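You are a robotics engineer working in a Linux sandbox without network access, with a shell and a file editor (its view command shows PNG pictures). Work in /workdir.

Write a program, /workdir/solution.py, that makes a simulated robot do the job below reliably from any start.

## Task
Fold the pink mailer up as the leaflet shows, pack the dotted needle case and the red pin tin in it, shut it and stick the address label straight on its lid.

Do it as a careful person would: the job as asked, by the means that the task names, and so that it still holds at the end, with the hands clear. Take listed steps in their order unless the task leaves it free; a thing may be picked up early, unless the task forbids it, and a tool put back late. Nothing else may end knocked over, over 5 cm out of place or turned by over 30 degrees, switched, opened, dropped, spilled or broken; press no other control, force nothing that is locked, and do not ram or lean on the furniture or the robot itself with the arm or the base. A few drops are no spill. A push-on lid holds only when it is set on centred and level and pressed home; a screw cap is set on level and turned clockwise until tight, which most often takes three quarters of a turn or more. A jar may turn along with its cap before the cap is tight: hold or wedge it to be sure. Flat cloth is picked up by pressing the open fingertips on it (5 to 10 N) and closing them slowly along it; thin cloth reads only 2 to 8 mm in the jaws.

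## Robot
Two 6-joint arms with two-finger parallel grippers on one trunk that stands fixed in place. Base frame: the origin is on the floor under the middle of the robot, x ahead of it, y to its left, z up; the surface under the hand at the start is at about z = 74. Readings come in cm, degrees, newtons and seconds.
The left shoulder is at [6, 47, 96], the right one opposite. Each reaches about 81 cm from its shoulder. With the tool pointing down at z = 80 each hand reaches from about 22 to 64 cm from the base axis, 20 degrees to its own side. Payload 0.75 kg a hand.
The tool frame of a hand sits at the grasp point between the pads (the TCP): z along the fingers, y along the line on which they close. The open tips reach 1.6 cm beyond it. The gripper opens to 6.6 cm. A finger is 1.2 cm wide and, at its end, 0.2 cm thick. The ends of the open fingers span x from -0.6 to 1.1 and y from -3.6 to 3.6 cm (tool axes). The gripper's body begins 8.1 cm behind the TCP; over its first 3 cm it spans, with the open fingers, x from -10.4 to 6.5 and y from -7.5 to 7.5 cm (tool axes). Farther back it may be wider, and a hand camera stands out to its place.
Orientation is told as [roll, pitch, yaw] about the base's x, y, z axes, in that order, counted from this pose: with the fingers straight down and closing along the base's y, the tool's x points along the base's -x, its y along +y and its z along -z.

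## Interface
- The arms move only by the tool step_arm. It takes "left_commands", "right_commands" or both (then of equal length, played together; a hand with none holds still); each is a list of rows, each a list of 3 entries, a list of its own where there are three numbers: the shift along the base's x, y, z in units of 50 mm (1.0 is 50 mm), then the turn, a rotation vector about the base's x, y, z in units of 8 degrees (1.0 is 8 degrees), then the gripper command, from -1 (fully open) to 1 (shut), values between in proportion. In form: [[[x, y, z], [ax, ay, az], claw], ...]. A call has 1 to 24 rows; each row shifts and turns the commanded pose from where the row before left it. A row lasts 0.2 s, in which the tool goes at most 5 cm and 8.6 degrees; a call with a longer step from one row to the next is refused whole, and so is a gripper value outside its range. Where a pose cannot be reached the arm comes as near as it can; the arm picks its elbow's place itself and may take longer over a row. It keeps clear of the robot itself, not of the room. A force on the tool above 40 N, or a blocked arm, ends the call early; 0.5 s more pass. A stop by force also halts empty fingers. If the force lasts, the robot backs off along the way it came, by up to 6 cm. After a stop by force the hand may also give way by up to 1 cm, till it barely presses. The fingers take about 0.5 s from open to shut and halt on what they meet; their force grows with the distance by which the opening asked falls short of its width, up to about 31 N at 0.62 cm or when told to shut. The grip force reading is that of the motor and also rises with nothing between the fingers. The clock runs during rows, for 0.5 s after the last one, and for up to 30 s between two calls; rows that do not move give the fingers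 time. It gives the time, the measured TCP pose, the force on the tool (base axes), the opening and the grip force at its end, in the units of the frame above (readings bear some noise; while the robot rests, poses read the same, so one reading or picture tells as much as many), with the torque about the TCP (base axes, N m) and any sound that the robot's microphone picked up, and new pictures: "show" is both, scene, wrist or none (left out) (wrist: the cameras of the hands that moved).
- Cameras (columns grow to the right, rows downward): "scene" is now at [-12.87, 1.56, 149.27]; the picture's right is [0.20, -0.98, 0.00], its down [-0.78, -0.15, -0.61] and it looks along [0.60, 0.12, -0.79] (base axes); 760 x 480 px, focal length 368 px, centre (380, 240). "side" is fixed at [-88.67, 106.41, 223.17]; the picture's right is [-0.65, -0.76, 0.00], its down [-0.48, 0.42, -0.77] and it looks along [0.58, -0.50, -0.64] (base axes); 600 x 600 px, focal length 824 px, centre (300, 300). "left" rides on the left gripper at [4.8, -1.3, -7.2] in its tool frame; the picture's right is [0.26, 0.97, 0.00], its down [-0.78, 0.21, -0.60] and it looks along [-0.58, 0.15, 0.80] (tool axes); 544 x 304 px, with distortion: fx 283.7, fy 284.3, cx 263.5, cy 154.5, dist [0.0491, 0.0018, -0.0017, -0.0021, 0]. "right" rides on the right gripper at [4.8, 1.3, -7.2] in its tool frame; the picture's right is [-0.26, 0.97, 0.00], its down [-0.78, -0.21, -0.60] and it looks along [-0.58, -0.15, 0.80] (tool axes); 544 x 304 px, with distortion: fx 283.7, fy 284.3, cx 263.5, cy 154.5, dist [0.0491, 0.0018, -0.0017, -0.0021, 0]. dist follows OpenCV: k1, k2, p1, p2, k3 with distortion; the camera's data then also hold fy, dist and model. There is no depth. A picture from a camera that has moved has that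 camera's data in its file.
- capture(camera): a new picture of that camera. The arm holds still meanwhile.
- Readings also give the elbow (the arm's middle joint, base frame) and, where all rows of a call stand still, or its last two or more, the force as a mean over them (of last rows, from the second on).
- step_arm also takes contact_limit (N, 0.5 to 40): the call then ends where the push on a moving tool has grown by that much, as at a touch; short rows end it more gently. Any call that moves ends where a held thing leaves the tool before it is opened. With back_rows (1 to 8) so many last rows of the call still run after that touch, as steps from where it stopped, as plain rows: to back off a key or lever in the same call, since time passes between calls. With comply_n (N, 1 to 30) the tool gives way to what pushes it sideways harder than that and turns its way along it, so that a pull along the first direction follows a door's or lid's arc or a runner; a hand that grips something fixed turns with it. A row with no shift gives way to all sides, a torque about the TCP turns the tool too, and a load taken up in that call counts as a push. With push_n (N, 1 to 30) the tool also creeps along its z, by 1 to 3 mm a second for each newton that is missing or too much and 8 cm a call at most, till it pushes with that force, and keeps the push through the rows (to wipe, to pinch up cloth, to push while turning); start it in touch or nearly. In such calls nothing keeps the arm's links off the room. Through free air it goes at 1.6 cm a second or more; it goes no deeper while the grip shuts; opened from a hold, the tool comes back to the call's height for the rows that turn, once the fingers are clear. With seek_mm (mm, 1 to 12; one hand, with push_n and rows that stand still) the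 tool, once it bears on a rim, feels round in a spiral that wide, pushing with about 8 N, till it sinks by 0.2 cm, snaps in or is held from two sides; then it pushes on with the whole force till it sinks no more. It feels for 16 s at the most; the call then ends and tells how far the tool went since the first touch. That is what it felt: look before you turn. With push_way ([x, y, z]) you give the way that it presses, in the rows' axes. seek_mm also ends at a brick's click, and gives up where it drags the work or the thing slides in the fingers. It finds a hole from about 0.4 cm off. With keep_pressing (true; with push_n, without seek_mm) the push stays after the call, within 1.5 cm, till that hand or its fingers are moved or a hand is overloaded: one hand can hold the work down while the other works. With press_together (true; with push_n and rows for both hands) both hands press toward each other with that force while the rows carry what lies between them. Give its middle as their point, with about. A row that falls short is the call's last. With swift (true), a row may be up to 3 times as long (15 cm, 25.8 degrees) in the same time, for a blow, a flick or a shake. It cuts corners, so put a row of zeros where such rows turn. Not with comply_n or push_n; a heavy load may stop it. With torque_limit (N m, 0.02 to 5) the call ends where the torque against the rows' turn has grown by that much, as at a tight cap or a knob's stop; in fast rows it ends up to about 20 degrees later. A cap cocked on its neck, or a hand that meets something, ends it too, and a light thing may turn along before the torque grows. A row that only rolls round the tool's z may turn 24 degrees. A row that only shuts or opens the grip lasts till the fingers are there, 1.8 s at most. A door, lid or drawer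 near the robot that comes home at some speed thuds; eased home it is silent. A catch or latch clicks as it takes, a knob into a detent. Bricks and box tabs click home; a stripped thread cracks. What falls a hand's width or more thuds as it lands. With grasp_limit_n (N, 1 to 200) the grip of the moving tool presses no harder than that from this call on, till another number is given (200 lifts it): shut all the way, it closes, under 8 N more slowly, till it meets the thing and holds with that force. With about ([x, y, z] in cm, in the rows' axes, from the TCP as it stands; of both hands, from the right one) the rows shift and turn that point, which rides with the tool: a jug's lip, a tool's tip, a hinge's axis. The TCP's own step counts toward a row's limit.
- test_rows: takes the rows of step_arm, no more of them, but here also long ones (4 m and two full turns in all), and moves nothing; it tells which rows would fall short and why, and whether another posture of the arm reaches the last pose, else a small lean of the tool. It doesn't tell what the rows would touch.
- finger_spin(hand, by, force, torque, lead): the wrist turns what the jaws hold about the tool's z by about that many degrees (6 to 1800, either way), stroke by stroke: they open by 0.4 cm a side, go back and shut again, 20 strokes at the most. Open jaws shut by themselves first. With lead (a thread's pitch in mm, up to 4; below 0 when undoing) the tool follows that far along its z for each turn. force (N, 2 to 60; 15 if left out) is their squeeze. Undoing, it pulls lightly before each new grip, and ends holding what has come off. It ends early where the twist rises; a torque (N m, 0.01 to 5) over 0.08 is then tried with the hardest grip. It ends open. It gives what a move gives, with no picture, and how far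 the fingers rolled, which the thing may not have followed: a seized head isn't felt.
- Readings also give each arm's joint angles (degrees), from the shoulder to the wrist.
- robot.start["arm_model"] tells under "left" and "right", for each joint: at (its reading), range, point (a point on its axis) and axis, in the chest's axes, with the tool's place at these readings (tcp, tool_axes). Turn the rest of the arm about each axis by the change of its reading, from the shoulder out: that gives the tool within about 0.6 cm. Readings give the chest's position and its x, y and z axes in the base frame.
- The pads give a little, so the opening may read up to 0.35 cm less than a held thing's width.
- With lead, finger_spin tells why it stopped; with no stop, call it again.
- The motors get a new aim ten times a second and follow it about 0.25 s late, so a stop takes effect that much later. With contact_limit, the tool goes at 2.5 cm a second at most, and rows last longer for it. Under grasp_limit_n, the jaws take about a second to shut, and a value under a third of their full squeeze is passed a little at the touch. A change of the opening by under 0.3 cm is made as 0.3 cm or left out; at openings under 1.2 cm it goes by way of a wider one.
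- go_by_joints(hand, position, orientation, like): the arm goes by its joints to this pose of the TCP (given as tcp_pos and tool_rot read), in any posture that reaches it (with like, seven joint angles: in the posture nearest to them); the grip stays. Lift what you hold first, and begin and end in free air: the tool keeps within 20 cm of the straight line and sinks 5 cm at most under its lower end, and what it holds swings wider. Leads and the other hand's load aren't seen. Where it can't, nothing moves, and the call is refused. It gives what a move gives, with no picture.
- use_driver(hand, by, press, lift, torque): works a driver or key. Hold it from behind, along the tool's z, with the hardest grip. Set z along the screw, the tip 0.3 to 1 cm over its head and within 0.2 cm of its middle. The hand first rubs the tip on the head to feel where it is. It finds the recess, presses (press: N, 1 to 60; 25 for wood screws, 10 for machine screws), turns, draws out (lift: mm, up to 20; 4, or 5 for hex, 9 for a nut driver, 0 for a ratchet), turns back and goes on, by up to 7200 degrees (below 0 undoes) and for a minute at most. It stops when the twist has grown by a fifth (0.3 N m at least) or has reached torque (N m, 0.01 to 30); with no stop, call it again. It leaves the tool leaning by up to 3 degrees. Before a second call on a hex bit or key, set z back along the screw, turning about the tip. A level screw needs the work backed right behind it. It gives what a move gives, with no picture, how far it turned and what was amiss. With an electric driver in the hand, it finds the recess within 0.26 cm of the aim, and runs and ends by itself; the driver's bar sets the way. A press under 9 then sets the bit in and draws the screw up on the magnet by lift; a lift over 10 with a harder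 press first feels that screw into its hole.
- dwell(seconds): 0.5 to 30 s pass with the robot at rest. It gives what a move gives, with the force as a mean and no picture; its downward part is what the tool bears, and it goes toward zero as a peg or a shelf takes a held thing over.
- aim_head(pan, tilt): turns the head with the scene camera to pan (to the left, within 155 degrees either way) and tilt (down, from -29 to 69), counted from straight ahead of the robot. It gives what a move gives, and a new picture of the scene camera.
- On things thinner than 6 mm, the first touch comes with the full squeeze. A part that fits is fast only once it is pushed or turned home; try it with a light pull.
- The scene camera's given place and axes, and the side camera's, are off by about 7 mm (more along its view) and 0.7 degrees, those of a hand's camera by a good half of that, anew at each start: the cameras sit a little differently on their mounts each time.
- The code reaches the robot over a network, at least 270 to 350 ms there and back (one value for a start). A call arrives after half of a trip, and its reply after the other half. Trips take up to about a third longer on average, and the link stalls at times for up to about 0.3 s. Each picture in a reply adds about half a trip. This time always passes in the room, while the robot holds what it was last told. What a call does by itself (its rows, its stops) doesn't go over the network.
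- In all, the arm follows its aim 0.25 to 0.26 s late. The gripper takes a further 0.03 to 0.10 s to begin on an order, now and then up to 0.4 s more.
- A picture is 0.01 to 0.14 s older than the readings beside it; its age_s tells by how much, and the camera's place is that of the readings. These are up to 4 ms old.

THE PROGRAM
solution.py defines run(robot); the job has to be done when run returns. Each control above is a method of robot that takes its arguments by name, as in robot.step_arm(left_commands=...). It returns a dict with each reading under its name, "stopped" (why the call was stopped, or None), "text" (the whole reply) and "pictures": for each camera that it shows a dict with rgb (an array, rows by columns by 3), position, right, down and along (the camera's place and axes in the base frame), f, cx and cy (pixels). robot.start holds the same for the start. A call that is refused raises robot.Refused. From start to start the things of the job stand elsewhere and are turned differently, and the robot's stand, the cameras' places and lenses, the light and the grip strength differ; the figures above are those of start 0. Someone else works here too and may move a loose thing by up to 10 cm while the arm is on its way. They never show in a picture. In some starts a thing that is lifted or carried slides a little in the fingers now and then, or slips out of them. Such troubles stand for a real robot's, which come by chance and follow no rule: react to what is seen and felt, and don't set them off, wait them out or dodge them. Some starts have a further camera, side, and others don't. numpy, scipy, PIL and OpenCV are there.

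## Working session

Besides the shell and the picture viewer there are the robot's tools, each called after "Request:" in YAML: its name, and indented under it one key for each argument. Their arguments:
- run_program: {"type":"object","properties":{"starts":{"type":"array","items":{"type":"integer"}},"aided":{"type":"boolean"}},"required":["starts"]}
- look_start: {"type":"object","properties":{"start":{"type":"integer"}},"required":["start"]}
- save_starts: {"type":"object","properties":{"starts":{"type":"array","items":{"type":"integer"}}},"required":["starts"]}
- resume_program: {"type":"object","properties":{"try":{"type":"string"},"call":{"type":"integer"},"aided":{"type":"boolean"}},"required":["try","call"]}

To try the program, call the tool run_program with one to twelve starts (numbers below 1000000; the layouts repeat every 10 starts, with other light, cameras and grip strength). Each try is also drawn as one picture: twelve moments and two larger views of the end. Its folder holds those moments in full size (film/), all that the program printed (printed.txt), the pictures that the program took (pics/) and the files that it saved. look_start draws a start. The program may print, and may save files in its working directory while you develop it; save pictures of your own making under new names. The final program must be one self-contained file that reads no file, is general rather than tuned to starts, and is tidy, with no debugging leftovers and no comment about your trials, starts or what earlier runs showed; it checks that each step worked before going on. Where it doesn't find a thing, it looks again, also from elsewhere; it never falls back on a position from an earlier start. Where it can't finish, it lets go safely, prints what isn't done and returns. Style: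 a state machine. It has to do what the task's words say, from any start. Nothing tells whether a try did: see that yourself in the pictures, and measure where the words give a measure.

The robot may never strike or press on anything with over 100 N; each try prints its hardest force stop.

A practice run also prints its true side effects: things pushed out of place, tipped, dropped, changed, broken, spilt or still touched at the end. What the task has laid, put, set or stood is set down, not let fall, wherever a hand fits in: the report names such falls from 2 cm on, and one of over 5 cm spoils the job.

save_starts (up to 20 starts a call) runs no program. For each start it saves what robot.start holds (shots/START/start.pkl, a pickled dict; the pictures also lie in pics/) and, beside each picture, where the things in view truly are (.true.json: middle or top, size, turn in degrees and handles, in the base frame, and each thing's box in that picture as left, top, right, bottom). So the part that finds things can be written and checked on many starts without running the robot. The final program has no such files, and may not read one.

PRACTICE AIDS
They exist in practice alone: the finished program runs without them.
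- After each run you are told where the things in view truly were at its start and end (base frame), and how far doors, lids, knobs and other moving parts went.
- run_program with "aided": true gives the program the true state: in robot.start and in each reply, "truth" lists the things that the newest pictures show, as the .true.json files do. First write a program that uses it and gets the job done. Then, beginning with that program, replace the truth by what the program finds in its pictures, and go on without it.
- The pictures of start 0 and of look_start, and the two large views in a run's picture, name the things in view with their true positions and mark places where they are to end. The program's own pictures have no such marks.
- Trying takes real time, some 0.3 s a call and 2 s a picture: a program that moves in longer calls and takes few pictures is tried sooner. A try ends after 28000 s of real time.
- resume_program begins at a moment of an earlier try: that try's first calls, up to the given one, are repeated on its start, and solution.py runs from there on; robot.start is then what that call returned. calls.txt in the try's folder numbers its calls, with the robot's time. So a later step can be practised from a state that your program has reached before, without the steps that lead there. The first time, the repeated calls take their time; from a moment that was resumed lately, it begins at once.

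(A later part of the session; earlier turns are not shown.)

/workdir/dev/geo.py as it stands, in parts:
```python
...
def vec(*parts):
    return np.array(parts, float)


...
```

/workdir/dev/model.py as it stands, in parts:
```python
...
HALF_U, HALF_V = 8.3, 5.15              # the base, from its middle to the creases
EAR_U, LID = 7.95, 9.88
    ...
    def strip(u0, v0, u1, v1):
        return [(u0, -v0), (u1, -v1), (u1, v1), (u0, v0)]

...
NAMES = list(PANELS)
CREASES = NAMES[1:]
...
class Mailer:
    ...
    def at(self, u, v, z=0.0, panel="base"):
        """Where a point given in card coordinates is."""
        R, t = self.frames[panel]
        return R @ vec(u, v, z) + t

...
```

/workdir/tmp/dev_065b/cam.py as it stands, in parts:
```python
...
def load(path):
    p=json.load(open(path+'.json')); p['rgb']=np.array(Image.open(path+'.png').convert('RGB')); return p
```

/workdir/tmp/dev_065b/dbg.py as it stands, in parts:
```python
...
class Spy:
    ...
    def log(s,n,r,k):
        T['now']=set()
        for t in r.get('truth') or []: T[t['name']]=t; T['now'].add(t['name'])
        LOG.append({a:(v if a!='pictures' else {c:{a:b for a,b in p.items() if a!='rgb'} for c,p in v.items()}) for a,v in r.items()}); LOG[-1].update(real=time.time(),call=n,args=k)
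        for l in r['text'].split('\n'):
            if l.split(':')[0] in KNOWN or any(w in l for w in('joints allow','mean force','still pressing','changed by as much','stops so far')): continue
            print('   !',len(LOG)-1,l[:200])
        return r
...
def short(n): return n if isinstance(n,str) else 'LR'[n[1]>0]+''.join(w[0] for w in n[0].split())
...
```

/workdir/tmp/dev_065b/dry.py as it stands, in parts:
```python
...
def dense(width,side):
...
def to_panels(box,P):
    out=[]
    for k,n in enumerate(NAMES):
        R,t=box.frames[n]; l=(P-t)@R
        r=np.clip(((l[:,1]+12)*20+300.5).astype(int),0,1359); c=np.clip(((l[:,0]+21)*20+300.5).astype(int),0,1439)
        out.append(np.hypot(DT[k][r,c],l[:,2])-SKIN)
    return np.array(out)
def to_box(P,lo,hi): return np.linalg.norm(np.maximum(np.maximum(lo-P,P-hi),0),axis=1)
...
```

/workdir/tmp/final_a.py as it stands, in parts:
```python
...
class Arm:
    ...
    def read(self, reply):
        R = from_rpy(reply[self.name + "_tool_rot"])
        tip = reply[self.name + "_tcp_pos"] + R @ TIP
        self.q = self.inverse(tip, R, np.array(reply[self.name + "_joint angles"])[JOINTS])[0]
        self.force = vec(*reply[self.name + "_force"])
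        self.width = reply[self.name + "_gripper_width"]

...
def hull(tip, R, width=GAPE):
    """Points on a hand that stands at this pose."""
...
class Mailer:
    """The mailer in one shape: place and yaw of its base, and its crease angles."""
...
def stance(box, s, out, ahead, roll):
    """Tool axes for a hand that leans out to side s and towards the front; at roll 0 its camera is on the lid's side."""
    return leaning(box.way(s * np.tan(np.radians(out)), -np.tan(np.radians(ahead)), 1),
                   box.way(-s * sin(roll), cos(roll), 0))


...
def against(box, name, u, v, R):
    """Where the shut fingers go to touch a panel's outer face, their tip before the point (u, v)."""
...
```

```bash
cd /workdir; for s in $(seq 68 79); do echo "$s $(grep -h '^END\|^EXC\|^real' runs/066_start$s/out.txt | tr '\n' ' ')"; grep -h -B3 '^STOP' runs/066_start$s/out.txt | cut -c1-200; done
```

```text
68 END None {'place the mailer': 2, 'lift the flaps': 2, 'fold the left ears': 3} 1312 real 3058 
   press [ 0.    0.   -8.25] [-6.2 -6.4 22.1] | M[36.7, -5.5, 75.0]-88/0 BW=84 FW=87 LBE=-2 RFE=-28
   ear [0.03 0.27 0.27] [0.  2.6 4.1] | M[36.7, -5.4, 75.0]-88/0 BW=76 FW=87 LBE=151 RFE=-28
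   ! 127 stopped in row 21 (left hand): the force on the tool passed its limit at 40 N (the readings are from after the stop); the commanded pose is now the measured one
STOP stopped in row 21 (left hand): the force on the tool passed its limit at 40 N (the readings are from after the stop); the commanded pose is now the measured one | M[38.3, -6.4, 75.0]-94/0 BW=78 F
--
     n 137 t 456 [35.45 -3.72 75.03] -90.1 {'front': 88, 'back': 78, 'Ri': 16, 'Rfe': -27, 'Li': 12, 'Lfe': 57, 'Lbe': 85}
   press [ 0.    0.   -8.32] [-8.3 -9.9 21.8] | M[35.4, -4.1, 75.0]-91/0 BW=77 FW=88 LFE=5 RFE=-28
   ! 140 stopped in row 19 (left hand): the force on the tool passed its limit at 43 N (the readings are from after the stop); the commanded pose is now the measured one
STOP stopped in row 19 (left hand): the force on the tool passed its limit at 43 N (the readings are from after the stop); the commanded pose is now the measured one | M[35.9, -4.3, 75.1]-92/1 BW=77 F
69 END None {'fold the left ears': 2, 'crease the right rim': 2} 1205 real 2974 
   press [  0.   0. -13.] [-3.2 -2.7 19.2] | M[37.5, 2.7, 75.0]-90/0 BW=85 FW=83 LBE=3 RBE=-6 RFE=-13
   ear [0.11 0.13 0.26] [-2.   3.3  3.4] | M[37.5, 2.7, 75.0]-90/0 BW=77 FW=83 LBE=151 LFE=-13 RBE=-6 RFE=-13
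   ! 101 stopped in row 2 (left hand): the force on the tool passed its limit at 42 N (the readings are from after the stop); the commanded pose is now the measured one
STOP stopped in row 2 (left hand): the force on the tool passed its limit at 42 N (the readings are from after the stop); the commanded pose is now the measured one | M[39.6, 1.4, 75.2]-101/1 BW=77 FW
70 END None {'place the mailer': 2, 'lift the flaps': 2} 1141 real 2871 
71 END None {'place the mailer': 3, 'lift the flaps': 2} 1259 real 3085 
72 END None {'place the mailer': 3, 'lift the flaps': 3} 1247 real 2945 
73 END None {} 1165 real 2722 
74 END None {'square the right wing': 2} 1198 real 2837 
75 END None {'place the mailer': 3, 'lift the flaps': 2, 'square the right wing': 2} 1299 real 3105 
76 END None {'fetch the label': 2} 1152 real 2849 
  find label (array([ 36.91, -32.65,  82.51]), np.float64(-2.9), np.float64(0.06), np.float64(1.0)) | [36.6, -32.8, 82.4] uvz[31.95  5.07  7.5 ] yaw5/0 M[34.9, -0.5, 75.0]-96
  inspect label (array([ 37.03, -32.83,  82.21]), np.float64(-1.0), np.float64(0.03), np.float64(1.0)) | [36.6, -32.8, 82.4] uvz[31.95  5.07  7.5 ] yaw5/0 M[34.9, -0.5, 75.0]-96
   ! 337 stopped in row 10 (right hand): the force on the tool passed its limit at 40 N (the readings are from after the stop); the commanded pose is now the measured one
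STOP stopped in row 10 (right hand): the force on the tool passed its limit at 40 N (the readings are from after the stop); the commanded pose is now the measured one | [36.8, -32.8, 83.0] uvz[31.92  
77 END None {} 1116 real 2660 
78 END None {} 1169 real 2794 
79 END None {'place the mailer': 2, 'lift the flaps': 2, 'fold the left ears': 3} 1324 real 3085 
   press [  0.   0. -13.] [-4.3 -4.6 19.5] | M[38.4, 3.9, 75.0]-89/0 BW=86 FW=84 LBE=2 RBE=-10 RFE=-12
   ear [0.16 0.1  0.26] [-1.4  2.   4.4] | M[38.5, 3.9, 75.0]-89/0 BW=78 FW=84 LBE=150 LFE=-12 RBE=-10 RFE=-12
   ! 114 stopped in row 24 (left hand): the force on the tool passed its limit at 41 N (the readings are from after the stop); the commanded pose is now the measured one
STOP stopped in row 24 (left hand): the force on the tool passed its limit at 41 N (the readings are from after the stop); the commanded pose is now the measured one | M[40.3, 3.1, 75.3]-98/2 BW=79 FW
--
     n 124 t 418 [37.78  4.01 75.04] -90.1 {'front': 84, 'back': 79, 'Ri': 13, 'Rfe': -12, 'Rbe': -10, 'Li': 18, 'Lfe': 5, 'Lbe': 85}
   press [  0.     0.   -11.18] [-4.1 -5.5 19.8] | M[37.6, 4.0, 75.0]-90/0 BW=78 FW=84 LFE=5 RBE=-10 RFE=-12
   ! 128 stopped in row 2 (left hand): the force on the tool passed its limit at 49 N (the readings are from after the stop); the commanded pose is now the measured one
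STOP stopped in row 2 (left hand): the force on the tool passed its limit at 49 N (the readings are from after the stop); the commanded pose is now the measured one | M[39.8, 2.9, 75.3]-101/2 BW=78 FW
```

```bash
cd /workdir; cat dev/lg.py dev/tr.py; for s in 68 69 79; do echo == $s; awk '/^## fold the left ears/{f=1} /^## fold the right ears/{f=0} f' runs/066_start$s/out.txt | grep -v guess | cut -c1-210; done; echo; awk '/^## fetch the label/{f=1} /^## stick/{f=0} f' runs/066_start76/out.txt | cut -c1-260
```

```text
import pickle,sys,numpy as np
np.set_printoptions(precision=2,suppress=True,linewidth=220)
L=pickle.load(open(f'/workdir/runs/{sys.argv[1]}/log.pkl','rb'))
a,b=map(int,sys.argv[2].split(':')); hs=[h for h in('left','right') if len(sys.argv)<4 or h[0] in sys.argv[3]]
for i,r in list(enumerate(L))[a:b]:
    if 't' not in r or 'left_tcp_pos' not in r: print(i,r['call']); continue
    print(i,round(r['t'],1),*[f"{h[0]}{np.array(r[h+'_tcp_pos'])}F{np.array(r[h+'_force']).round().astype(int)}w{r[h+'_gripper_width']}/{r[h+'_gripper_force']}" for h in hs],r['stopped'] or '')
# tr.py run_start a:b NAMES : true crease angles per call
import sys,pickle,numpy as np
np.set_printoptions(precision=2,suppress=True)
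def series(run):
    L=pickle.load(open(f'/workdir/runs/{run}/log.pkl','rb')); out=[]
    for r in L:
        T={''.join(w[0] for w in t['name'].split()[2:]).upper():t['now'] for t in r.get('truth') or [] if 'now' in t}
        T['M']=next((t for t in r.get('truth') or [] if t['name']=='pink mailer'),None); out.append(T)
    return L,out
if __name__=='__main__':
    L,S=series(sys.argv[1]); a,b=map(int,sys.argv[2].split(':'))
    for i in range(a,min(b,len(L))): print(i,round(L[i]['t']),' '.join(f"{n}={S[i][n]:.0f}" for n in sys.argv[3].split(',') if n in S[i]))
== 68
## fold the left ears n 120 t 388
   press [ 0.    0.   -8.25] [-6.2 -6.4 22.1] | M[36.7, -5.5, 75.0]-88/0 BW=84 FW=87 LBE=-2 RFE=-28
   ear [0.03 0.27 0.27] [0.  2.6 4.1] | M[36.7, -5.4, 75.0]-88/0 BW=76 FW=87 LBE=151 RFE=-28
   ! 127 stopped in row 21 (left hand): the force on the tool passed its limit at 40 N (the readings are from after the stop); the commanded pose is now the measured one
STOP stopped in row 21 (left hand): the force on the tool passed its limit at 40 N (the readings are from after the stop); the commanded pose is now the measured one | M[38.3, -6.4, 75.0]-94/0 BW=78 FW=96 LBE=8
## fold the left ears n 127 t 421
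look 0.74 | M[38.9, -6.7, 75.0]-97/0 LFE=5 LIW=10 RFE=-28 RIW=16
     n 130 t 430 [38.96 -6.27 75.  ] -96.6 {'front': 88, 'back': 79, 'Ri': 17, 'Rfe': -27, 'Li': 12, 'Lfe': -28, 'Lbe': 86}
  front held left 0.17 4 4 | M[38.8, -6.8, 75.1]-97/0 BW=77 FW=88 LBE=86 LFE=5 LIW=10 RFE=-28
look 0.91 | M[35.4, -4.1, 75.0]-91/0 LBE=86 LFE=5 LIW=10 RFE=-28 RIW=16
     n 137 t 456 [35.45 -3.72 75.03] -90.1 {'front': 88, 'back': 78, 'Ri': 16, 'Rfe': -27, 'Li': 12, 'Lfe': 57, 'Lbe': 85}
   press [ 0.    0.   -8.32] [-8.3 -9.9 21.8] | M[35.4, -4.1, 75.0]-91/0 BW=77 FW=88 LFE=5 RFE=-28
   ! 140 stopped in row 19 (left hand): the force on the tool passed its limit at 43 N (the readings are from after the stop); the commanded pose is now the measured one
STOP stopped in row 19 (left hand): the force on the tool passed its limit at 43 N (the readings are from after the stop); the commanded pose is now the measured one | M[35.9, -4.3, 75.1]-92/1 BW=77 FW=97 LBE=8
## fold the left ears n 140 t 468
look 0.85 | M[36.9, -5.0, 75.0]-98/0 LFE=8 LIW=10 RFE=-28 RIW=16
     n 143 t 478 [36.96 -4.55 75.02] -97.2 {'front': 88, 'back': 77, 'Ri': 16, 'Rfe': -27, 'Li': 11, 'Lfe': 52, 'Lbe': 86}
  front held left 0.17 4 4 | M[36.9, -5.1, 75.1]-98/0 BW=77 FW=88 LBE=86 LFE=8 LIW=10 RFE=-28
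look 0.86 | M[35.4, -4.1, 75.0]-91/0 LBE=86 LFE=8 LIW=10 RFE=-28 RIW=16
     n 150 t 503 [35.48 -3.76 75.03] -90.5 {'front': 88, 'back': 77, 'Ri': 16, 'Rfe': -27, 'Lr': 2, 'Li': 11, 'Lfe': 52, 'Lbe': 85}
   press [ 0.    0.   -7.05] [ -6.9 -10.   22.2] | M[35.4, -4.1, 75.0]-91/0 BW=76 FW=88 LFE=8 RFE=-28
   ear [0.3  0.07 0.24] [-0.2  2.4  0.5] | M[35.4, -4.1, 75.0]-91/0 BW=76 FW=83 LBE=86 LFE=147 RFE=-28
look 0.97 | M[35.5, -4.0, 75.0]-91/0 LBE=86 LFE=84 LIW=10 RFE=-28 RIW=16
     n 157 t 532 [35.56 -3.63 75.  ] -90.4 {'front': 83, 'back': 77, 'Ri': 16, 'Rfe': -27, 'Lr': 2, 'Li': 11, 'Lfe': 83, 'Lbe': 85}
  shown ('front ear', -1) 35 35 | M[35.5, -4.0, 75.0]-91/0 LBE=86 LFE=84 LIW=10 RFE=-28 RIW=16
== 69
## fold the left ears n 93 t 295
   press [  0.   0. -13.] [-3.2 -2.7 19.2] | M[37.5, 2.7, 75.0]-90/0 BW=85 FW=83 LBE=3 RBE=-6 RFE=-13
   ear [0.11 0.13 0.26] [-2.   3.3  3.4] | M[37.5, 2.7, 75.0]-90/0 BW=77 FW=83 LBE=151 LFE=-13 RBE=-6 RFE=-13
   ! 101 stopped in row 2 (left hand): the force on the tool passed its limit at 42 N (the readings are from after the stop); the commanded pose is now the measured one
STOP stopped in row 2 (left hand): the force on the tool passed its limit at 42 N (the readings are from after the stop); the commanded pose is now the measured one | M[39.6, 1.4, 75.2]-101/1 BW=77 FW=104 LBE=8
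## fold the left ears n 101 t 326
look 0.73 | M[40.7, 0.8, 75.0]-106/0 LFE=12 LIW=17 RBE=-6 RFE=-13 RIW=13
     n 104 t 336 [40.71  0.92 74.96] -106.6 {'front': 84, 'back': 78, 'Ri': 15, 'Rfe': -12, 'Rbe': -6, 'Li': 18, 'Lfe': -15, 'Lbe': 85}
  front held left 0.17 4 4 | M[40.6, 0.8, 75.0]-107/0 BW=77 FW=84 LBE=85 LFE=12 LIW=17 RFE=-13
look 0.91 | M[37.4, 4.1, 75.0]-90/0 LBE=85 LFE=12 LIW=17 RFE=-13 RIW=13
     n 111 t 363 [37.41  4.18 74.97] -90.0 {'front': 84, 'back': 78, 'lid': -3, 'Ri': 15, 'Rfe': -12, 'Rbe': -6, 'Li': 18, 'Lfe': -15, 'Lbe': 85}
   press [  0.     0.   -12.38] [-3.7 -5.7 20.2] | M[37.4, 4.1, 75.0]-90/0 BW=77 FW=84 LFE=12 RBE=-6 RFE=-13
   ear [-0.03 -0.14 -0.1 ] [0.5 0.7 1.4] | M[37.4, 4.2, 75.0]-90/0 BW=77 FW=81 LBE=85 LFE=147 RBE=-6 RFE=-12
look 0.98 | M[37.4, 4.2, 75.0]-90/0 LBE=85 LFE=83 LIW=17 RFE=-12 RIW=13
     n 119 t 390 [37.46  4.24 74.96] -89.9 {'front': 81, 'back': 78, 'lid': -3, 'Ri': 15, 'Rfe': -12, 'Rbe': -6, 'Li': 17, 'Lfe': 83, 'Lbe': 84}
  shown ('front ear', -1) 34 34 | M[37.4, 4.2, 75.0]-90/0 LBE=85 LFE=83 LIW=17 RFE=-12 RIW=13
== 79
## fold the left ears n 107 t 351
   press [  0.   0. -13.] [-4.3 -4.6 19.5] | M[38.4, 3.9, 75.0]-89/0 BW=86 FW=84 LBE=2 RBE=-10 RFE=-12
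   ear [0.16 0.1  0.26] [-1.4  2.   4.4] | M[38.5, 3.9, 75.0]-89/0 BW=78 FW=84 LBE=150 LFE=-12 RBE=-10 RFE=-12
   ! 114 stopped in row 24 (left hand): the force on the tool passed its limit at 41 N (the readings are from after the stop); the commanded pose is now the measured one
STOP stopped in row 24 (left hand): the force on the tool passed its limit at 41 N (the readings are from after the stop); the commanded pose is now the measured one | M[40.3, 3.1, 75.3]-98/2 BW=79 FW=111 LBE=8
## fold the left ears n 114 t 382
look 0.88 | M[41.2, 2.7, 75.0]-103/0 LBE=85 LFE=5 LIW=17 RBE=-10 RFE=-12 RIW=10
     n 117 t 392 [41.37  2.9  75.04] -103.2 {'front': 85, 'back': 80, 'Ri': 13, 'Rfe': -12, 'Rbe': -10, 'Li': 19, 'Lfe': 5, 'Lbe': 86}
  front held left 0.2 4 4 | M[41.1, 2.7, 75.0]-103/0 BW=79 FW=84 LBE=85 LFE=5 LIW=17 RFE=-12
look 1.0 | M[37.6, 3.9, 75.0]-90/0 LBE=85 LFE=5 LIW=17 RFE=-12 RIW=10
     n 124 t 418 [37.78  4.01 75.04] -90.1 {'front': 84, 'back': 79, 'Ri': 13, 'Rfe': -12, 'Rbe': -10, 'Li': 18, 'Lfe': 5, 'Lbe': 85}
   press [  0.     0.   -11.18] [-4.1 -5.5 19.8] | M[37.6, 4.0, 75.0]-90/0 BW=78 FW=84 LFE=5 RBE=-10 RFE=-12
   ! 128 stopped in row 2 (left hand): the force on the tool passed its limit at 49 N (the readings are from after the stop); the commanded pose is now the measured one
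STOP stopped in row 2 (left hand): the force on the tool passed its limit at 49 N (the readings are from after the stop); the commanded pose is now the measured one | M[39.8, 2.9, 75.3]-101/2 BW=78 FW=107 LBE=8
## fold the left ears n 128 t 432
look 0.81 | M[40.9, 2.2, 75.0]-106/0 LFE=9 LIW=17 RBE=-10 RFE=-12 RIW=10
     n 131 t 442 [41.02  2.41 75.04] -106.6 {'front': 85, 'back': 79, 'Ri': 12, 'Rfe': -12, 'Rbe': -10, 'Li': 18, 'Lfe': 9, 'Lbe': 86}
  front held left 0.2 4 4 | M[40.8, 2.2, 75.0]-107/0 BW=78 FW=84 LBE=85 LFE=9 LIW=17 RFE=-12
look 0.99 | M[37.3, 3.8, 75.0]-90/0 LBE=85 LFE=9 LIW=18 RFE=-12 RIW=10
     n 138 t 467 [37.48  3.98 75.04] -90.5 {'front': 85, 'back': 78, 'Ri': 12, 'Rfe': -12, 'Rbe': -10, 'Li': 18, 'Lfe': 9, 'Lbe': 85}
   press [ 0.  0. -9.] [-5.7 -9.1 19.8] | M[37.4, 3.9, 75.0]-90/0 BW=78 FW=84 LFE=9 RBE=-10 RFE=-12
   ear [ 0.02 -0.06 -0.1 ] [0.6 0.1 0.9] | M[37.4, 3.9, 75.0]-90/0 BW=78 FW=81 LBE=85 LFE=144 RBE=-9 RFE=-12
look 1.0 | M[37.4, 3.9, 75.0]-90/0 LBE=85 LFE=82 LIW=17 RFE=-12 RIW=10
     n 145 t 493 [37.55  4.06 75.03] -90.3 {'front': 81, 'back': 78, 'lid': -2, 'Ri': 12, 'Rfe': -12, 'Rbe': -10, 'Lr': 2, 'Li': 18, 'Lfe': 82, 'Lbe': 85}
  shown ('front ear', -1) 22 22 | M[37.4, 3.9, 75.0]-90/0 LBE=85 LFE=82 LIW=17 RFE=-12 RIW=10

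## fetch the label n 331 t 1013
  find label (array([ 36.91, -32.65,  82.51]), np.float64(-2.9), np.float64(0.06), np.float64(1.0)) | [36.6, -32.8, 82.4] uvz[31.95  5.07  7.5 ] yaw5/0 M[34.9, -0.5, 75.0]-96
  inspect label (array([ 37.03, -32.83,  82.21]), np.float64(-1.0), np.float64(0.03), np.float64(1.0)) | [36.6, -32.8, 82.4] uvz[31.95  5.07  7.5 ] yaw5/0 M[34.9, -0.5, 75.0]-96
   ! 337 stopped in row 10 (right hand): the force on the tool passed its limit at 40 N (the readings are from after the stop); the commanded pose is now the measured one
STOP stopped in row 10 (right hand): the force on the tool passed its limit at 40 N (the readings are from after the stop); the commanded pose is now the measured one | [36.8, -32.8, 83.0] uvz[31.92  5.27  8.1 ] yaw4/0 M[34.9, -0.5, 75.0]-96
## fetch the label n 337 t 1035
  guess 0.92 | [36.6, -32.8, 82.4] uvz[31.95  5.07  7.5 ] yaw5/0 M[34.9, -0.5, 75.0]-96
look 0.92 | M[34.9, -0.5, 75.0]-96/0 LBE=89 LFE=89 LIW=86 LLW=91 LOW=90 LWT=93 RFE=89 RIW=89 RLW=93 ROW=90 RWT=90
     n 340 t 1046 [35.21 -0.68 75.13] -95.3 {'front': 90, 'back': 91, 'lid': 87, 'tuck': 92, 'Ro': 89, 'Rr': 77, 'Ri': 101, 'Rfe': 90, 'Rbe': 90, 'Rw': 90, 'Lo': 90, 'Lr': 77, 'Li': 101, 'Lfe': 90, 'Lbe': 90, 'Lw': 90}
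  find label (array([ 36.95, -32.67,  82.49]), np.float64(-2.7), np.float64(0.07), np.float64(1.0)) | [36.6, -32.8, 82.4] uvz[31.95  5.07  7.5 ] yaw5/0 M[34.9, -0.5, 75.0]-96
  inspect label (array([ 37.07, -32.8 ,  82.18]), np.float64(-1.1), np.float64(0.03), np.float64(1.0)) | [36.6, -32.8, 82.4] uvz[31.95  5.07  7.5 ] yaw5/0 M[34.9, -0.5, 75.0]-96
  pinched 0.02 [-9.5 -4.4 17.1] | [36.8, -32.8, 83.0] uvz[31.92  5.27  8.1 ] yaw5/0 M[34.9, -0.5, 75.0]-96
```

```bash
cd /workdir; python3 dev/lg.py 066_start69 93:103 l; python3 dev/tr.py 066_start69 93:103 LFE,FW,BW,LBE,LIW; python3 dev/lg.py 066_start69 111:118 l;  python3 dev/tr.py 066_start69 111:118 LFE,FW,BW,LBE,LIW; sed -n '95,103p' runs/066_start69/calls.txt | cut -c1-200; python3 - <<'E'
import pickle
for s,a,b in((69,96,102),(79,110,115),(79,125,129),(68,123,128),(68,138,141)):
    L=pickle.load(open(f'/workdir/runs/066_start{s}/log.pkl','rb'))
    print(s,[(i,len(L[i]['args'].get('left_commands',[])),L[i]['stopped'] and L[i]['stopped'][:18]) for i in range(a,b)])
E
```

```text
93 295.4 l[35.01 19.93 87.43]F[ 2 -2 -1]w6.58/0.0 
94 300.6 l[47.84 13.46 78.16]F[-3  2  1]w0.0/23.4 
95 301.9 l[47.85 13.43 78.16]F[-2  1  0]w0.0/23.2 
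96 307.5 l[40.59 10.55 78.62]F[-2  2  1]w0.0/23.1 
97 312.4 l[41.83  9.12 78.32]F[-2  3  3]w0.0/23.4 
98 315.6 l[41.18 17.7  84.53]F[ 2 -2 -1]w0.0/23.2 
99 319.3 l[27.75 10.23 78.14]F[-1  2  1]w0.0/23.6 
100 325.0 l[37.4  11.75 78.67]F[-18  29  18]w0.0/23.1 
101 326.2 l[37.65 11.67 78.55]F[0 1 1]w0.0/23.3 stopped in row 2 (left hand): the force on the tool passed its limit at 42 N (the readings are from after the stop); the commanded pose is now the measured one
102 329.3 l[37.63 19.43 89.5 ]F[ 3 -1 -1]w1.51/0.1 
93 295 LFE=-13 LIW=17
94 301 FW=83 BW=85 LBE=3
95 302 FW=83 BW=85 LBE=3
96 308 LFE=-13 FW=83 BW=81 LBE=122
97 312 LFE=-13 FW=83 BW=77 LBE=151
98 316 FW=83 BW=77 LBE=85 LIW=17
99 319 LFE=-13 FW=83 BW=77
100 325 LFE=28 FW=106 BW=77 LBE=85 LIW=17
101 326 LFE=28 FW=104 BW=77 LBE=85 LIW=17
102 329 LFE=12 FW=84 BW=77 LBE=85
111 362.7 l[35.76 21.15 87.76]F[ 2 -3 -2]w6.58/0.0 
112 369.3 l[27.73 11.36 78.17]F[0 2 1]w0.0/23.5 
113 370.5 l[27.75 11.34 78.17]F[-1  2  2]w0.0/23.5 
114 371.7 l[27.76 11.32 78.17]F[-1  1  1]w0.0/23.3 
115 377.4 l[37.38 11.56 78.95]F[-2  1  2]w0.0/23.5 
116 382.2 l[36.39  9.98 78.34]F[0 1 1]w0.0/23.9 
117 384.7 l[37.23 18.79 84.96]F[ 2 -1 -2]w0.0/23.4 
111 363 LFE=12 LBE=85 LIW=17
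112 369 LFE=12 FW=84 BW=77
113 370 LFE=12 FW=84 BW=77
114 372 LFE=12 FW=84 BW=77
115 377 LFE=122 FW=81 BW=77 LBE=85 LIW=17
116 382 LFE=147 FW=81 BW=77 LBE=85
117 385 LFE=83 FW=80 BW=77 LBE=85 LIW=17
95 301.9 s step_arm
96 307.5 s step_arm
97 312.4 s step_arm
98 315.6 s step_arm
99 319.3 s step_arm
100 325.0 s step_arm
101 326.2 s step_arm
102 329.3 s step_arm
103 332.6 s step_arm
69 [(96, 24, None), (97, 20, None), (98, 12, None), (99, 14, None), (100, 24, None), (101, 20, 'stopped in row 2 (')]
79 [(110, 24, None), (111, 20, None), (112, 12, None), (113, 14, None), (114, 24, 'stopped in row 24 ')]
79 [(125, 18, None), (126, 0, None), (127, 24, None), (128, 20, 'stopped in row 2 (')]
68 [(123, 24, None), (124, 20, None), (125, 12, None), (126, 14, None), (127, 24, 'stopped in row 21 ')]
68 [(138, 18, None), (139, 0, None), (140, 24, 'stopped in row 19 ')]
```

```bash
cd /workdir; diff tmp/dev_065b/fold.py dev/fold.py | grep -v report | sed -n 1,120p | cut -c1-170 | grep -n -i "ear\|stances\|interp" ; cat tmp/t4.py | head -50
```

```text
39:<         stances = np.array(((40, -24, -100), (44, 0, -118), (44, 14, -162)) if t > 0 else
43:>         stances = np.array(((40, -24, -100), (40, -24, -100), (44, 0, -118), (44, 14, -162)) if t > 0 else
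47:<             R = stance(box, s, *[np.interp(angle, (0, 75, 150), column) for column in stances.T])
49:>             R = stance(box, s, *[np.interp(angle, (-53, 0, 75, 150), column) for column in stances.T])
51:<         return ways[1:] if t < 0 and clearance(hull(ways[0].tip, ways[0].R, 0), self.blocks) < 1.8 else ways
exec(open('/workdir/tmp/t1.py').read().split("ang=dict")[0])
ang=dict.fromkeys(CREASES,0.); ang.update({'front':88,'back':80,('inner',1):17,('inner',-1):17,('front ear',1):-35,('front ear',-1):-35,('back ear',1):84,('back ear',-1):84})
blocks=[(vec(-30,-70,70),vec(18,70,83.3))]
for x,yaw in ((35.5,-90),(34,-90),(34,-101)):
  box=Mailer(vec(x,1,75.04),yaw,[ang[c] for c in CREASES]); s=1; ear=('front ear',s)
  for st_ in (((34,-10,-55),(34,-10,-55),(42,-8,-80),(42,-9,-105)),((20,-12,-85),(30,-11,-80),(42,-8,-80),(42,-9,-105)),((20,-14,-80),(28,-14,-75),(40,-10,-85),(42,-9,-105))):
    out=[]
    for angle in (-52,-25,0,25,50,75,110,147):
        bent=box.bent({ear:angle}); R=stance(box,s,*[np.interp(angle,(-52,0,75,150),c) for c in np.array(st_).T])
        radius = np.interp(angle, (30, 85, 135), (3.9, 3.2, 4.0)); height = np.interp(angle, (10, 85, 150), (1.3, 1.8, 1.1))
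        tip=against(bent,ear,(EAR_U+radius)*s,-(HALF_V+height),R)
        H=hull(tip,R,0); d=to_box(H,*blocks[0]); p,K=dense(0,-1); dd=to_panels(bent,(tip+p@R.T)); dd[NAMES.index(ear)]=9; k0,k1=np.unravel_index(dd.argmin(),dd.shape)
        out.append(f'{d.min():.1f}/{dd.min():.1f}{short(NAMES[k0])}')
    print(x,yaw,st_[:2],' '.join(out))
```

```bash
cd /workdir; python3 - <<'E'
import glob,re
for f in sorted(glob.glob('runs/0[56]*_start*/out.txt')):
    st=''
    for l in open(f):
        if l.startswith('##'): st=l[3:].split(' n ')[0]
        if l.startswith('STOP') and 'ears' in st: print(f[5:16],st[9:],l[16:24],l.split('|')[-1].strip()[:110])
E
sed -n '/def ear_ways/,/return/p' tmp/dev_065b/fold.py; sed -n '/def blank_panels/,/^PANELS/p' dev/model.py; cat tmp/t1.py | head -30
```

```text
055_start20 right ears row 6 (r M[35.6, 1.8, 75.0]-95/0 BW=72 FW=76 LBE=83 LFE=83 RFE=-28 RIW=16
055_start21 left ears row 16 ( M[37.5, -0.6, 75.0]-84/0 BW=75 FW=76 LFE=-16 LIW=14 RBE=-2 RFE=-16
055_start21 right ears row 2 (r M[37.9, -1.2, 75.0]-83/0 BW=73 FW=73 LBE=84 LFE=83 RFE=-4 RIW=16
055_start23 left ears row 3 (l M[34.9, 7.2, 75.0]-96/0 BW=74 FW=75 LFE=-8 LIW=13 RFE=-23
055_start23 right ears row 16 ( M[35.5, 7.1, 75.0]-94/0 BW=73 FW=81 LBE=83 LFE=85 RFE=-23 RIW=19
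055_start24 left ears row 16 ( M[35.2, -1.3, 75.0]-94/0 BW=74 FW=80 LFE=-28 LIW=13 RBE=-3 RFE=-27
055_start24 right ears row 16 ( M[36.1, -2.4, 75.0]-93/0 BW=73 FW=79 LBE=84 LFE=81 RFE=-28 RIW=18
055_start28 left ears row 16 ( M[35.8, -4.2, 75.0]-94/0 BW=75 FW=78 LFE=-32 LIW=15 RBE=-4 RFE=-25
055_start28 right ears row 16 ( M[36.7, -5.2, 75.0]-93/0 BW=75 FW=78 LBE=84 LFE=80 RFE=-32 RIW=16
062_start32 right ears row 10 ( M[36.3, 6.2, 75.0]-89/0 BW=74 FW=90 LBE=84 LFE=82 RBE=84 RFE=8
062_start36 right ears row 10 ( M[36.8, 0.9, 75.0]-92/0 BW=73 FW=93 LBE=84 LFE=82 RBE=83 RFE=52
062_start37 right ears row 8 (r M[34.8, -0.1, 75.0]-97/0 BW=74 FW=93 LBE=84 LFE=81 RBE=84 RFE=18
065_start54 right ears h | M[34 M[34.1, 1.3, 75.0]-101/0 BW=78 FW=86 LBE=83 LFE=82 RFE=-36 RIW=16
065_start54 right ears h | M[34 M[34.1, 1.4, 75.0]-101/0 BW=78 FW=86 LBE=83 LFE=82 RFE=-36 RIW=16
065_start54 right ears h | M[34 M[34.1, 1.4, 75.0]-101/0 BW=78 FW=86 LBE=83 LFE=80 RFE=-36 RIW=16
065_start60 left ears row 6 (l M[35.6, 3.7, 75.0]-93/0 BW=79 FW=81 LFE=-48 RBE=-8 RFE=-37
065_start60 right ears row 9 (r M[36.6, 3.5, 75.0]-92/0 BW=79 FW=82 LBE=84 LFE=84 RFE=-54
065_start61 left ears row 17 ( M[35.5, 0.4, 75.0]-91/0 BW=78 FW=81 LFE=-44 RBE=-4 RFE=-36
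066_start68 left ears row 21 ( M[38.3, -6.4, 75.0]-94/0 BW=78 FW=96 LBE=86 LFE=21 LIW=10 RFE=-28
066_start68 left ears row 19 ( M[35.9, -4.3, 75.1]-92/1 BW=77 FW=97 LBE=86 LFE=37 LIW=10 LOW=-3 LWT=2 RFE=-28
066_start69 left ears row 2 (l M[39.6, 1.4, 75.2]-101/1 BW=77 FW=104 LBE=85 LFE=28 LIW=17 LOW=-5 LWT=4 RBE=-6 RFE=-13 ROW=2
066_start79 left ears row 24 ( M[40.3, 3.1, 75.3]-98/2 BW=79 FW=111 LBE=85 LFE=22 LIW=17 LOW=-7 LWT=5 RBE=-10 RFE=-12 ROW=2
066_start79 left ears row 2 (l M[39.8, 2.9, 75.3]-101/2 BW=78 FW=107 LBE=85 LFE=25 LIW=18 LOW=-6 LWT=4 RBE=-10 RFE=-12 ROW=2
    def ear_ways(self, ear, target):
        """A fingertip's path round an ear's hinge, from behind the ear to the target angle."""
        box, (kind, s), ways = self.box, ear, []
        t, rest, wall = (1 if kind == "back ear" else -1), box.angle[ear], PANELS[ear][0]
        stances = np.array(((40, -24, -100), (44, 0, -118), (44, 14, -162)) if t > 0 else
                           ((34, -10, -55), (42, -8, -80), (42, -9, -105)))
        for angle in np.linspace(-44 if t > 0 else -46, target, 15):
            bent = box.bent({ear: angle, wall: box.angle[wall] + np.interp(angle, (80, 140), (0, 7))})
            R = stance(box, s, *[np.interp(angle, (0, 75, 150), column) for column in stances.T])
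            radius = np.interp(angle, (30, 85, 135), (3.9, 3.2, 4.0))
            height = np.interp(angle, (10, 85, 150), (1.3, 1.8, 1.1))
            ways.append(Way(against(bent, ear, (EAR_U + radius) * s, (HALF_V + height) * t, R), R,
                            push=0.7 * spring(bent, ear, rest, 0.2, radius) * (1 - (angle > 90) * abs(box.v)), rows=2))
            ways[-1].angle = angle
        return ways[1:] if t < 0 and clearance(hull(ways[0].tip, ways[0].R, 0), self.blocks) < 1.8 else ways
def blank_panels():
    """name: (parent, a point of the crease, the way out from it, outline)."""
    def whole(half):
        return half + [(-u, v) for u, v in half[::-1]]

    def strip(u0, v0, u1, v1):
        return [(u0, -v0), (u1, -v1), (u1, v1), (u0, v0)]

    panels = {
        "base": (None, (0, 0), (0, 1), whole([(8.3, -5.15), (8.3, 5.15)])),
        "front": ("base", (0, -5.15), (0, -1), whole([(7.95, -5.15), (7.95, -10.6), (1.15, -10.6), (0.6, -9.65)])),
        "back": ("base", (0, 5.15), (0, 1), whole([(7.95, 5.15), (7.95, 10.62)])),
        "lid": ("back", (0, 10.62), (0, 1), whole([(7.25, 10.62), (7.25, 20.5)])),
        "tuck": ("lid", (0, 20.5), (0, 1), whole([(6.72, 20.5), (6.7, 23.58), (6.03, 24.75), (4.9, 25.32)])),
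    }
    ear = [(7.95, 5.42), (12.67, 5.42), (12.68, 8.8), (10.17, 10.27), (7.95, 10.4)]
    wing = [(7.25, 10.75), (9.03, 11.47), (10.52, 13.04), (11.73, 15.0), (11.74, 18.27), (7.25, 19.85)]
    for s in (1, -1):
        for kind, parent, u, outline in (
                ("outer", "base", HALF_U, strip(HALF_U, 5.3, RIM_U, 5.3)),
                ("rim", ("outer", s), RIM_U, strip(RIM_U, 4.9, INNER_U, 4.87)),
                ("inner", ("rim", s), INNER_U, strip(INNER_U, 4.87, FLAP_U, 4.58)),
                ("front ear", "front", EAR_U, [(u, -v) for u, v in ear]),
                ("back ear", "back", EAR_U, ear),
                ("wing", "lid", WING_U, wing)):
            panels[kind, s] = (parent, (s * u, 0), (s, 0), [(s * a, b) for a, b in outline])
    return panels


PANELS = blank_panels()
import sys,pickle,numpy as np
from scipy.spatial import cKDTree
sys.argv=['x','']
src=open('/workdir/dev/dry.py').read(); exec(src[:src.index('class Dry')])
st=pickle.load(open('/workdir/shots/5/start.pkl','rb')); L,Rt=Arm('left',st),Arm('right',st)
ang=dict.fromkeys(CREASES,0.); ang.update({'front':90,'back':90})
for s in (-1,1): ang.update({('outer',s):90,('rim',s):79,('inner',s):101,('back ear',s):90,('front ear',s):90,('wing',s):76})
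box=Mailer(vec(35.5,-1.5,75.04),-90,[ang[c] for c in CREASES])
def body(arm,tip,R,w):
    p,K=dense(w,arm.side); return tip+p@R.T,K
hl,KL=body(L,box.at(-7.96,-0.8,3.3),stance(box,-1,0,30,0),1)
for u,sl,cam in ((2.5,15,1),(3.2,22,1),(3.6,25,1),(2.5,15,-1),(2.5,5,-1)):
    q=None;rows=[]
    for k in np.linspace(0,1,7):
        b=box.bent({'lid':-49*k,'tuck':122*k}); R=b.frames['tuck'][0]; tip=b.at(u,21.9,0,'tuck'); A=leaning(R@vec(sin(sl),cos(sl),0),cam*R[:,0])
        q,miss=Rt.posture(tip,A) if q is None else Rt.solve(tip,A,q)
        p,K=body(Rt,tip,A,.2); d,i=cKDTree(hl).query(p); j=d.argmin(); m=K!='tip'
        rows.append(f'{d.min():.1f}{K[j][:2]}/{KL[i[j]][:2]} m{miss:.1f} q{q[3]:.0f},{q[4]:.0f},{q[5]:.0f}')
    print(u,sl,cam,' | '.join(rows[::2]))
# label exit
blocks=[(vec(-30,-70,70),vec(18,70,83.3))]
ls=Packer.label_stance
for bx in (33.3,34.7,35.5):
    tip=vec(bx-2.3,-3.8,75.04+5.6+.6)
    for name,ends in (('old',((0.35,0,34),(1.4,1.8,42))),('new',((0.35,0,34),(0.9,0.5,44),(1.7,1.8,52)))):
        c=[]
        for a,b in zip(ends,ends[1:]):
            for k in np.linspace(0,1,5):
                up,back,dip=np.array(a)*(1-k)+np.array(b)*k
                c.append(to_box(body(Rt,tip+up*Z-back*X,ls(X,dip),.9)[0],*blocks[0]).min())
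```

```bash
cd /workdir; cat > tmp/t6.py <<'E'
exec(open('/workdir/tmp/t1.py').read().split("ang=dict")[0])
ang=dict.fromkeys(CREASES,0.); ang.update({'front':85,'back':80,('inner',1):17,('inner',-1):17,('front ear',1):-35,('front ear',-1):-35,('back ear',1):84,('back ear',-1):84})
blocks=[(vec(-30,-70,70),vec(18,70,83.3))]
sets={'old':((0,75,150),((34,-10,-55),(42,-8,-80),(42,-9,-105))),
 'new':((-53,0,75,150),((20,-14,-80),(28,-14,-75),(41,-9,-83),(42,-9,-105))),
 'a':((-53,-10,75,150),((20,-14,-80),(34,-10,-55),(42,-8,-80),(42,-9,-105))),
 'b':((-53,-10,75,150),((20,-14,-80),(34,-9,-62),(42,-8,-80),(42,-9,-105))),
}
for s in (-1,1):
 for x,yaw in ((35.5,-90),(34,-90-11*s)):
  box=Mailer(vec(x,1,75.04),yaw,[ang[c] for c in CREASES]); ear=('front ear',s); print('s',s,x,yaw)
  for nm,(knots,st_) in sets.items():
    out=[]
    for angle in (-53,-39,-25,-10,5,20,35,50,75,110):
        bent=box.bent({ear:angle}); R=stance(box,s,*[np.interp(angle,knots,c) for c in np.array(st_).T])
        radius = np.interp(angle, (30, 85, 135), (3.9, 3.2, 4.0)); height = np.interp(angle, (10, 85, 150), (1.3, 1.8, 1.1))
        tip=against(bent,ear,(EAR_U+radius)*s,-(HALF_V+height),R)
        H=hull(tip,R,0); d=to_box(H,*blocks[0]); p,K=dense(0,-s); P=tip+p@R.T; dd=to_panels(bent,P); k=NAMES.index(ear)
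        c=P[dd[k].argmin()]; hz=c[2]-75.04; A=bent.frames[ear][0]; r=abs((c-bent.at(EAR_U*s,-7,0,ear))@A[:,0])
        dd[k]=9; k0,k1=np.unravel_index(dd.argmin(),dd.shape)
        out.append(f'{angle}:p{d.min():.1f} h{hz:.1f} r{r:.1f} {dd.min():.1f}{short(NAMES[k0])}|')
    print('  ',nm,' '.join(out))
E
python3 tmp/t6.py
```

```text
s -1 35.5 -90
   old -53:p0.6 h4.2 r3.1 2.5front| -39:p0.9 h3.8 r4.1 3.3Li| -25:p1.9 h3.1 r4.7 2.7Li| -10:p3.6 h3.2 r4.8 1.8Lo| 5:p5.2 h3.6 r4.7 0.8Lo| 20:p6.3 h3.3 r4.8 0.9Lo| 35:p7.3 h4.2 r4.1 1.1Lo| 50:p8.0 h3.8 r4.0 1.2Lo| 75:p8.9 h2.4 r3.3 1.4Lw| 110:p9.2 h2.3 r3.7 0.1Lw|
   new -53:p2.8 h4.2 r3.1 1.5front| -39:p2.9 h3.8 r4.2 1.9front| -25:p3.7 h3.7 r4.5 2.1front| -10:p4.9 h3.6 r4.6 2.3Lo| 5:p6.3 h3.4 r4.7 1.1Lo| 20:p7.2 h4.3 r4.1 0.9Lo| 35:p8.1 h4.0 r4.3 1.1Lo| 50:p8.8 h4.2 r4.4 1.2Lo| 75:p9.1 h2.4 r3.4 1.1Lw| 110:p9.2 h2.3 r3.7 0.1Lw|
   a -53:p2.8 h4.2 r3.1 1.5front| -39:p2.7 h3.8 r4.1 2.3front| -25:p2.8 h3.1 r4.7 3.2front| -10:p3.6 h3.2 r4.8 1.8Lo| 5:p5.1 h3.6 r4.8 0.8Lo| 20:p6.3 h3.3 r4.9 0.9Lo| 35:p7.3 h4.1 r4.1 1.1Lo| 50:p8.0 h3.8 r4.0 1.2Lo| 75:p8.9 h2.4 r3.3 1.4Lw| 110:p9.2 h2.3 r3.7 0.1Lw|
   b -53:p2.8 h4.2 r3.1 1.5front| -39:p2.6 h3.8 r4.2 2.3front| -25:p3.0 h3.0 r4.8 3.0front| -10:p3.6 h2.0 r4.8 1.7Lo| 5:p5.0 h3.6 r4.9 0.8Lo| 20:p6.2 h3.6 r4.5 0.9Lo| 35:p7.2 h4.1 r4.2 1.1Lo| 50:p8.1 h3.7 r4.0 1.2Lo| 75:p8.9 h2.4 r3.3 1.4Lw| 110:p9.2 h2.3 r3.7 0.1Lw|
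s -1 34 -79
   old -53:p0.0 h4.2 r3.1 2.5front| -39:p0.0 h3.8 r4.1 3.3Li| -25:p0.0 h3.1 r4.7 2.7Li| -10:p0.6 h3.2 r4.8 1.8Lo| 5:p0.8 h3.6 r4.7 0.8Lo| 20:p1.7 h3.3 r4.8 0.9Lo| 35:p2.8 h4.2 r4.1 1.1Lo| 50:p3.8 h3.8 r4.0 1.2Lo| 75:p4.2 h2.4 r3.3 1.4Lw| 110:p4.9 h2.3 r3.7 0.1Lw|
   new -53:p1.6 h4.2 r3.1 1.5front| -39:p1.3 h3.8 r4.2 1.9front| -25:p1.3 h3.7 r4.5 2.1front| -10:p1.1 h3.6 r4.6 2.3Lo| 5:p1.3 h3.4 r4.7 1.1Lo| 20:p2.0 h4.3 r4.1 0.9Lo| 35:p2.9 h4.0 r4.3 1.1Lo| 50:p3.6 h4.2 r4.4 1.2Lo| 75:p4.2 h2.4 r3.4 1.1Lw| 110:p5.1 h2.3 r3.7 0.1Lw|
   a -53:p1.6 h4.2 r3.1 1.5front| -39:p0.6 h3.8 r4.1 2.3front| -25:p0.0 h3.1 r4.7 3.2front| -10:p0.6 h3.2 r4.8 1.8Lo| 5:p0.9 h3.6 r4.8 0.8Lo| 20:p1.8 h3.3 r4.9 0.9Lo| 35:p2.9 h4.1 r4.1 1.1Lo| 50:p3.8 h3.8 r4.0 1.2Lo| 75:p4.2 h2.4 r3.3 1.4Lw| 110:p4.9 h2.3 r3.7 0.1Lw|
   b -53:p1.6 h4.2 r3.1 1.5front| -39:p0.7 h3.8 r4.2 2.3front| -25:p0.0 h3.0 r4.8 3.0front| -10:p0.5 h2.0 r4.8 1.7Lo| 5:p1.4 h3.6 r4.9 0.8Lo| 20:p2.0 h3.6 r4.5 0.9Lo| 35:p3.0 h4.1 r4.2 1.1Lo| 50:p3.8 h3.7 r4.0 1.2Lo| 75:p4.2 h2.4 r3.3 1.4Lw| 110:p4.9 h2.3 r3.7 0.1Lw|
s 1 35.5 -90
   old -53:p0.6 h4.2 r3.1 2.5front| -39:p0.9 h3.8 r4.1 3.3Ri| -25:p1.9 h3.1 r4.7 2.7Ri| -10:p3.6 h3.2 r4.8 1.8Ro| 5:p5.2 h3.6 r4.7 0.8Ro| 20:p6.3 h3.3 r4.8 0.9Ro| 35:p7.3 h4.2 r4.1 1.1Ro| 50:p8.0 h3.8 r4.0 1.2Ro| 75:p8.9 h2.4 r3.3 1.4Rw| 110:p9.2 h2.3 r3.7 0.1Rw|
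   new -53:p2.8 h4.2 r3.1 1.5front| -39:p2.9 h3.8 r4.2 1.9front| -25:p3.7 h3.7 r4.5 2.1front| -10:p4.9 h3.6 r4.6 2.3Ro| 5:p6.3 h3.4 r4.7 1.1Ro| 20:p7.2 h4.3 r4.1 0.9Ro| 35:p8.1 h4.0 r4.3 1.1Ro| 50:p8.8 h4.2 r4.4 1.2Ro| 75:p9.1 h2.4 r3.4 1.1Rw| 110:p9.2 h2.3 r3.7 0.1Rw|
   a -53:p2.8 h4.2 r3.1 1.5front| -39:p2.7 h3.8 r4.1 2.3front| -25:p2.8 h3.1 r4.7 3.2front| -10:p3.6 h3.2 r4.8 1.8Ro| 5:p5.1 h3.6 r4.8 0.8Ro| 20:p6.3 h3.3 r4.9 0.9Ro| 35:p7.3 h4.1 r4.1 1.1Ro| 50:p8.0 h3.8 r4.0 1.2Ro| 75:p8.9 h2.4 r3.3 1.4Rw| 110:p9.2 h2.3 r3.7 0.1Rw|
   b -53:p2.8 h4.2 r3.1 1.5front| -39:p2.6 h3.8 r4.2 2.3front| -25:p3.0 h3.0 r4.8 3.0front| -10:p3.6 h2.0 r4.8 1.7Ro| 5:p5.0 h3.6 r4.9 0.8Ro| 20:p6.2 h3.6 r4.5 0.9Ro| 35:p7.2 h4.1 r4.2 1.1Ro| 50:p8.1 h3.7 r4.0 1.2Ro| 75:p8.9 h2.4 r3.3 1.4Rw| 110:p9.2 h2.3 r3.7 0.1Rw|
s 1 34 -101
   old -53:p0.0 h4.2 r3.1 2.5front| -39:p0.0 h3.8 r4.1 3.3Ri| -25:p0.0 h3.1 r4.7 2.7Ri| -10:p0.6 h3.2 r4.8 1.8Ro| 5:p0.8 h3.6 r4.7 0.8Ro| 20:p1.7 h3.3 r4.8 0.9Ro| 35:p2.8 h4.2 r4.1 1.1Ro| 50:p3.8 h3.8 r4.0 1.2Ro| 75:p4.2 h2.4 r3.3 1.4Rw| 110:p4.9 h2.3 r3.7 0.1Rw|
   new -53:p1.6 h4.2 r3.1 1.5front| -39:p1.3 h3.8 r4.2 1.9front| -25:p1.3 h3.7 r4.5 2.1front| -10:p1.1 h3.6 r4.6 2.3Ro| 5:p1.3 h3.4 r4.7 1.1Ro| 20:p2.0 h4.3 r4.1 0.9Ro| 35:p2.9 h4.0 r4.3 1.1Ro| 50:p3.6 h4.2 r4.4 1.2Ro| 75:p4.2 h2.4 r3.4 1.1Rw| 110:p5.1 h2.3 r3.7 0.1Rw|
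   a -53:p1.6 h4.2 r3.1 1.5front| -39:p0.6 h3.8 r4.1 2.3front| -25:p0.0 h3.1 r4.7 3.2front| -10:p0.6 h3.2 r4.8 1.8Ro| 5:p0.9 h3.6 r4.8 0.8Ro| 20:p1.8 h3.3 r4.9 0.9Ro| 35:p2.9 h4.1 r4.1 1.1Ro| 50:p3.8 h3.8 r4.0 1.2Ro| 75:p4.2 h2.4 r3.3 1.4Rw| 110:p4.9 h2.3 r3.7 0.1Rw|
   b -53:p1.6 h4.2 r3.1 1.5front| -39:p0.7 h3.8 r4.2 2.3front| -25:p0.0 h3.0 r4.8 3.0front| -10:p0.5 h2.0 r4.8 1.7Ro| 5:p1.4 h3.6 r4.9 0.8Ro| 20:p2.0 h3.6 r4.5 0.9Ro| 35:p3.0 h4.1 r4.2 1.1Ro| 50:p3.8 h3.7 r4.0 1.2Ro| 75:p4.2 h2.4 r3.3 1.4Rw| 110:p4.9 h2.3 r3.7 0.1Rw|
```

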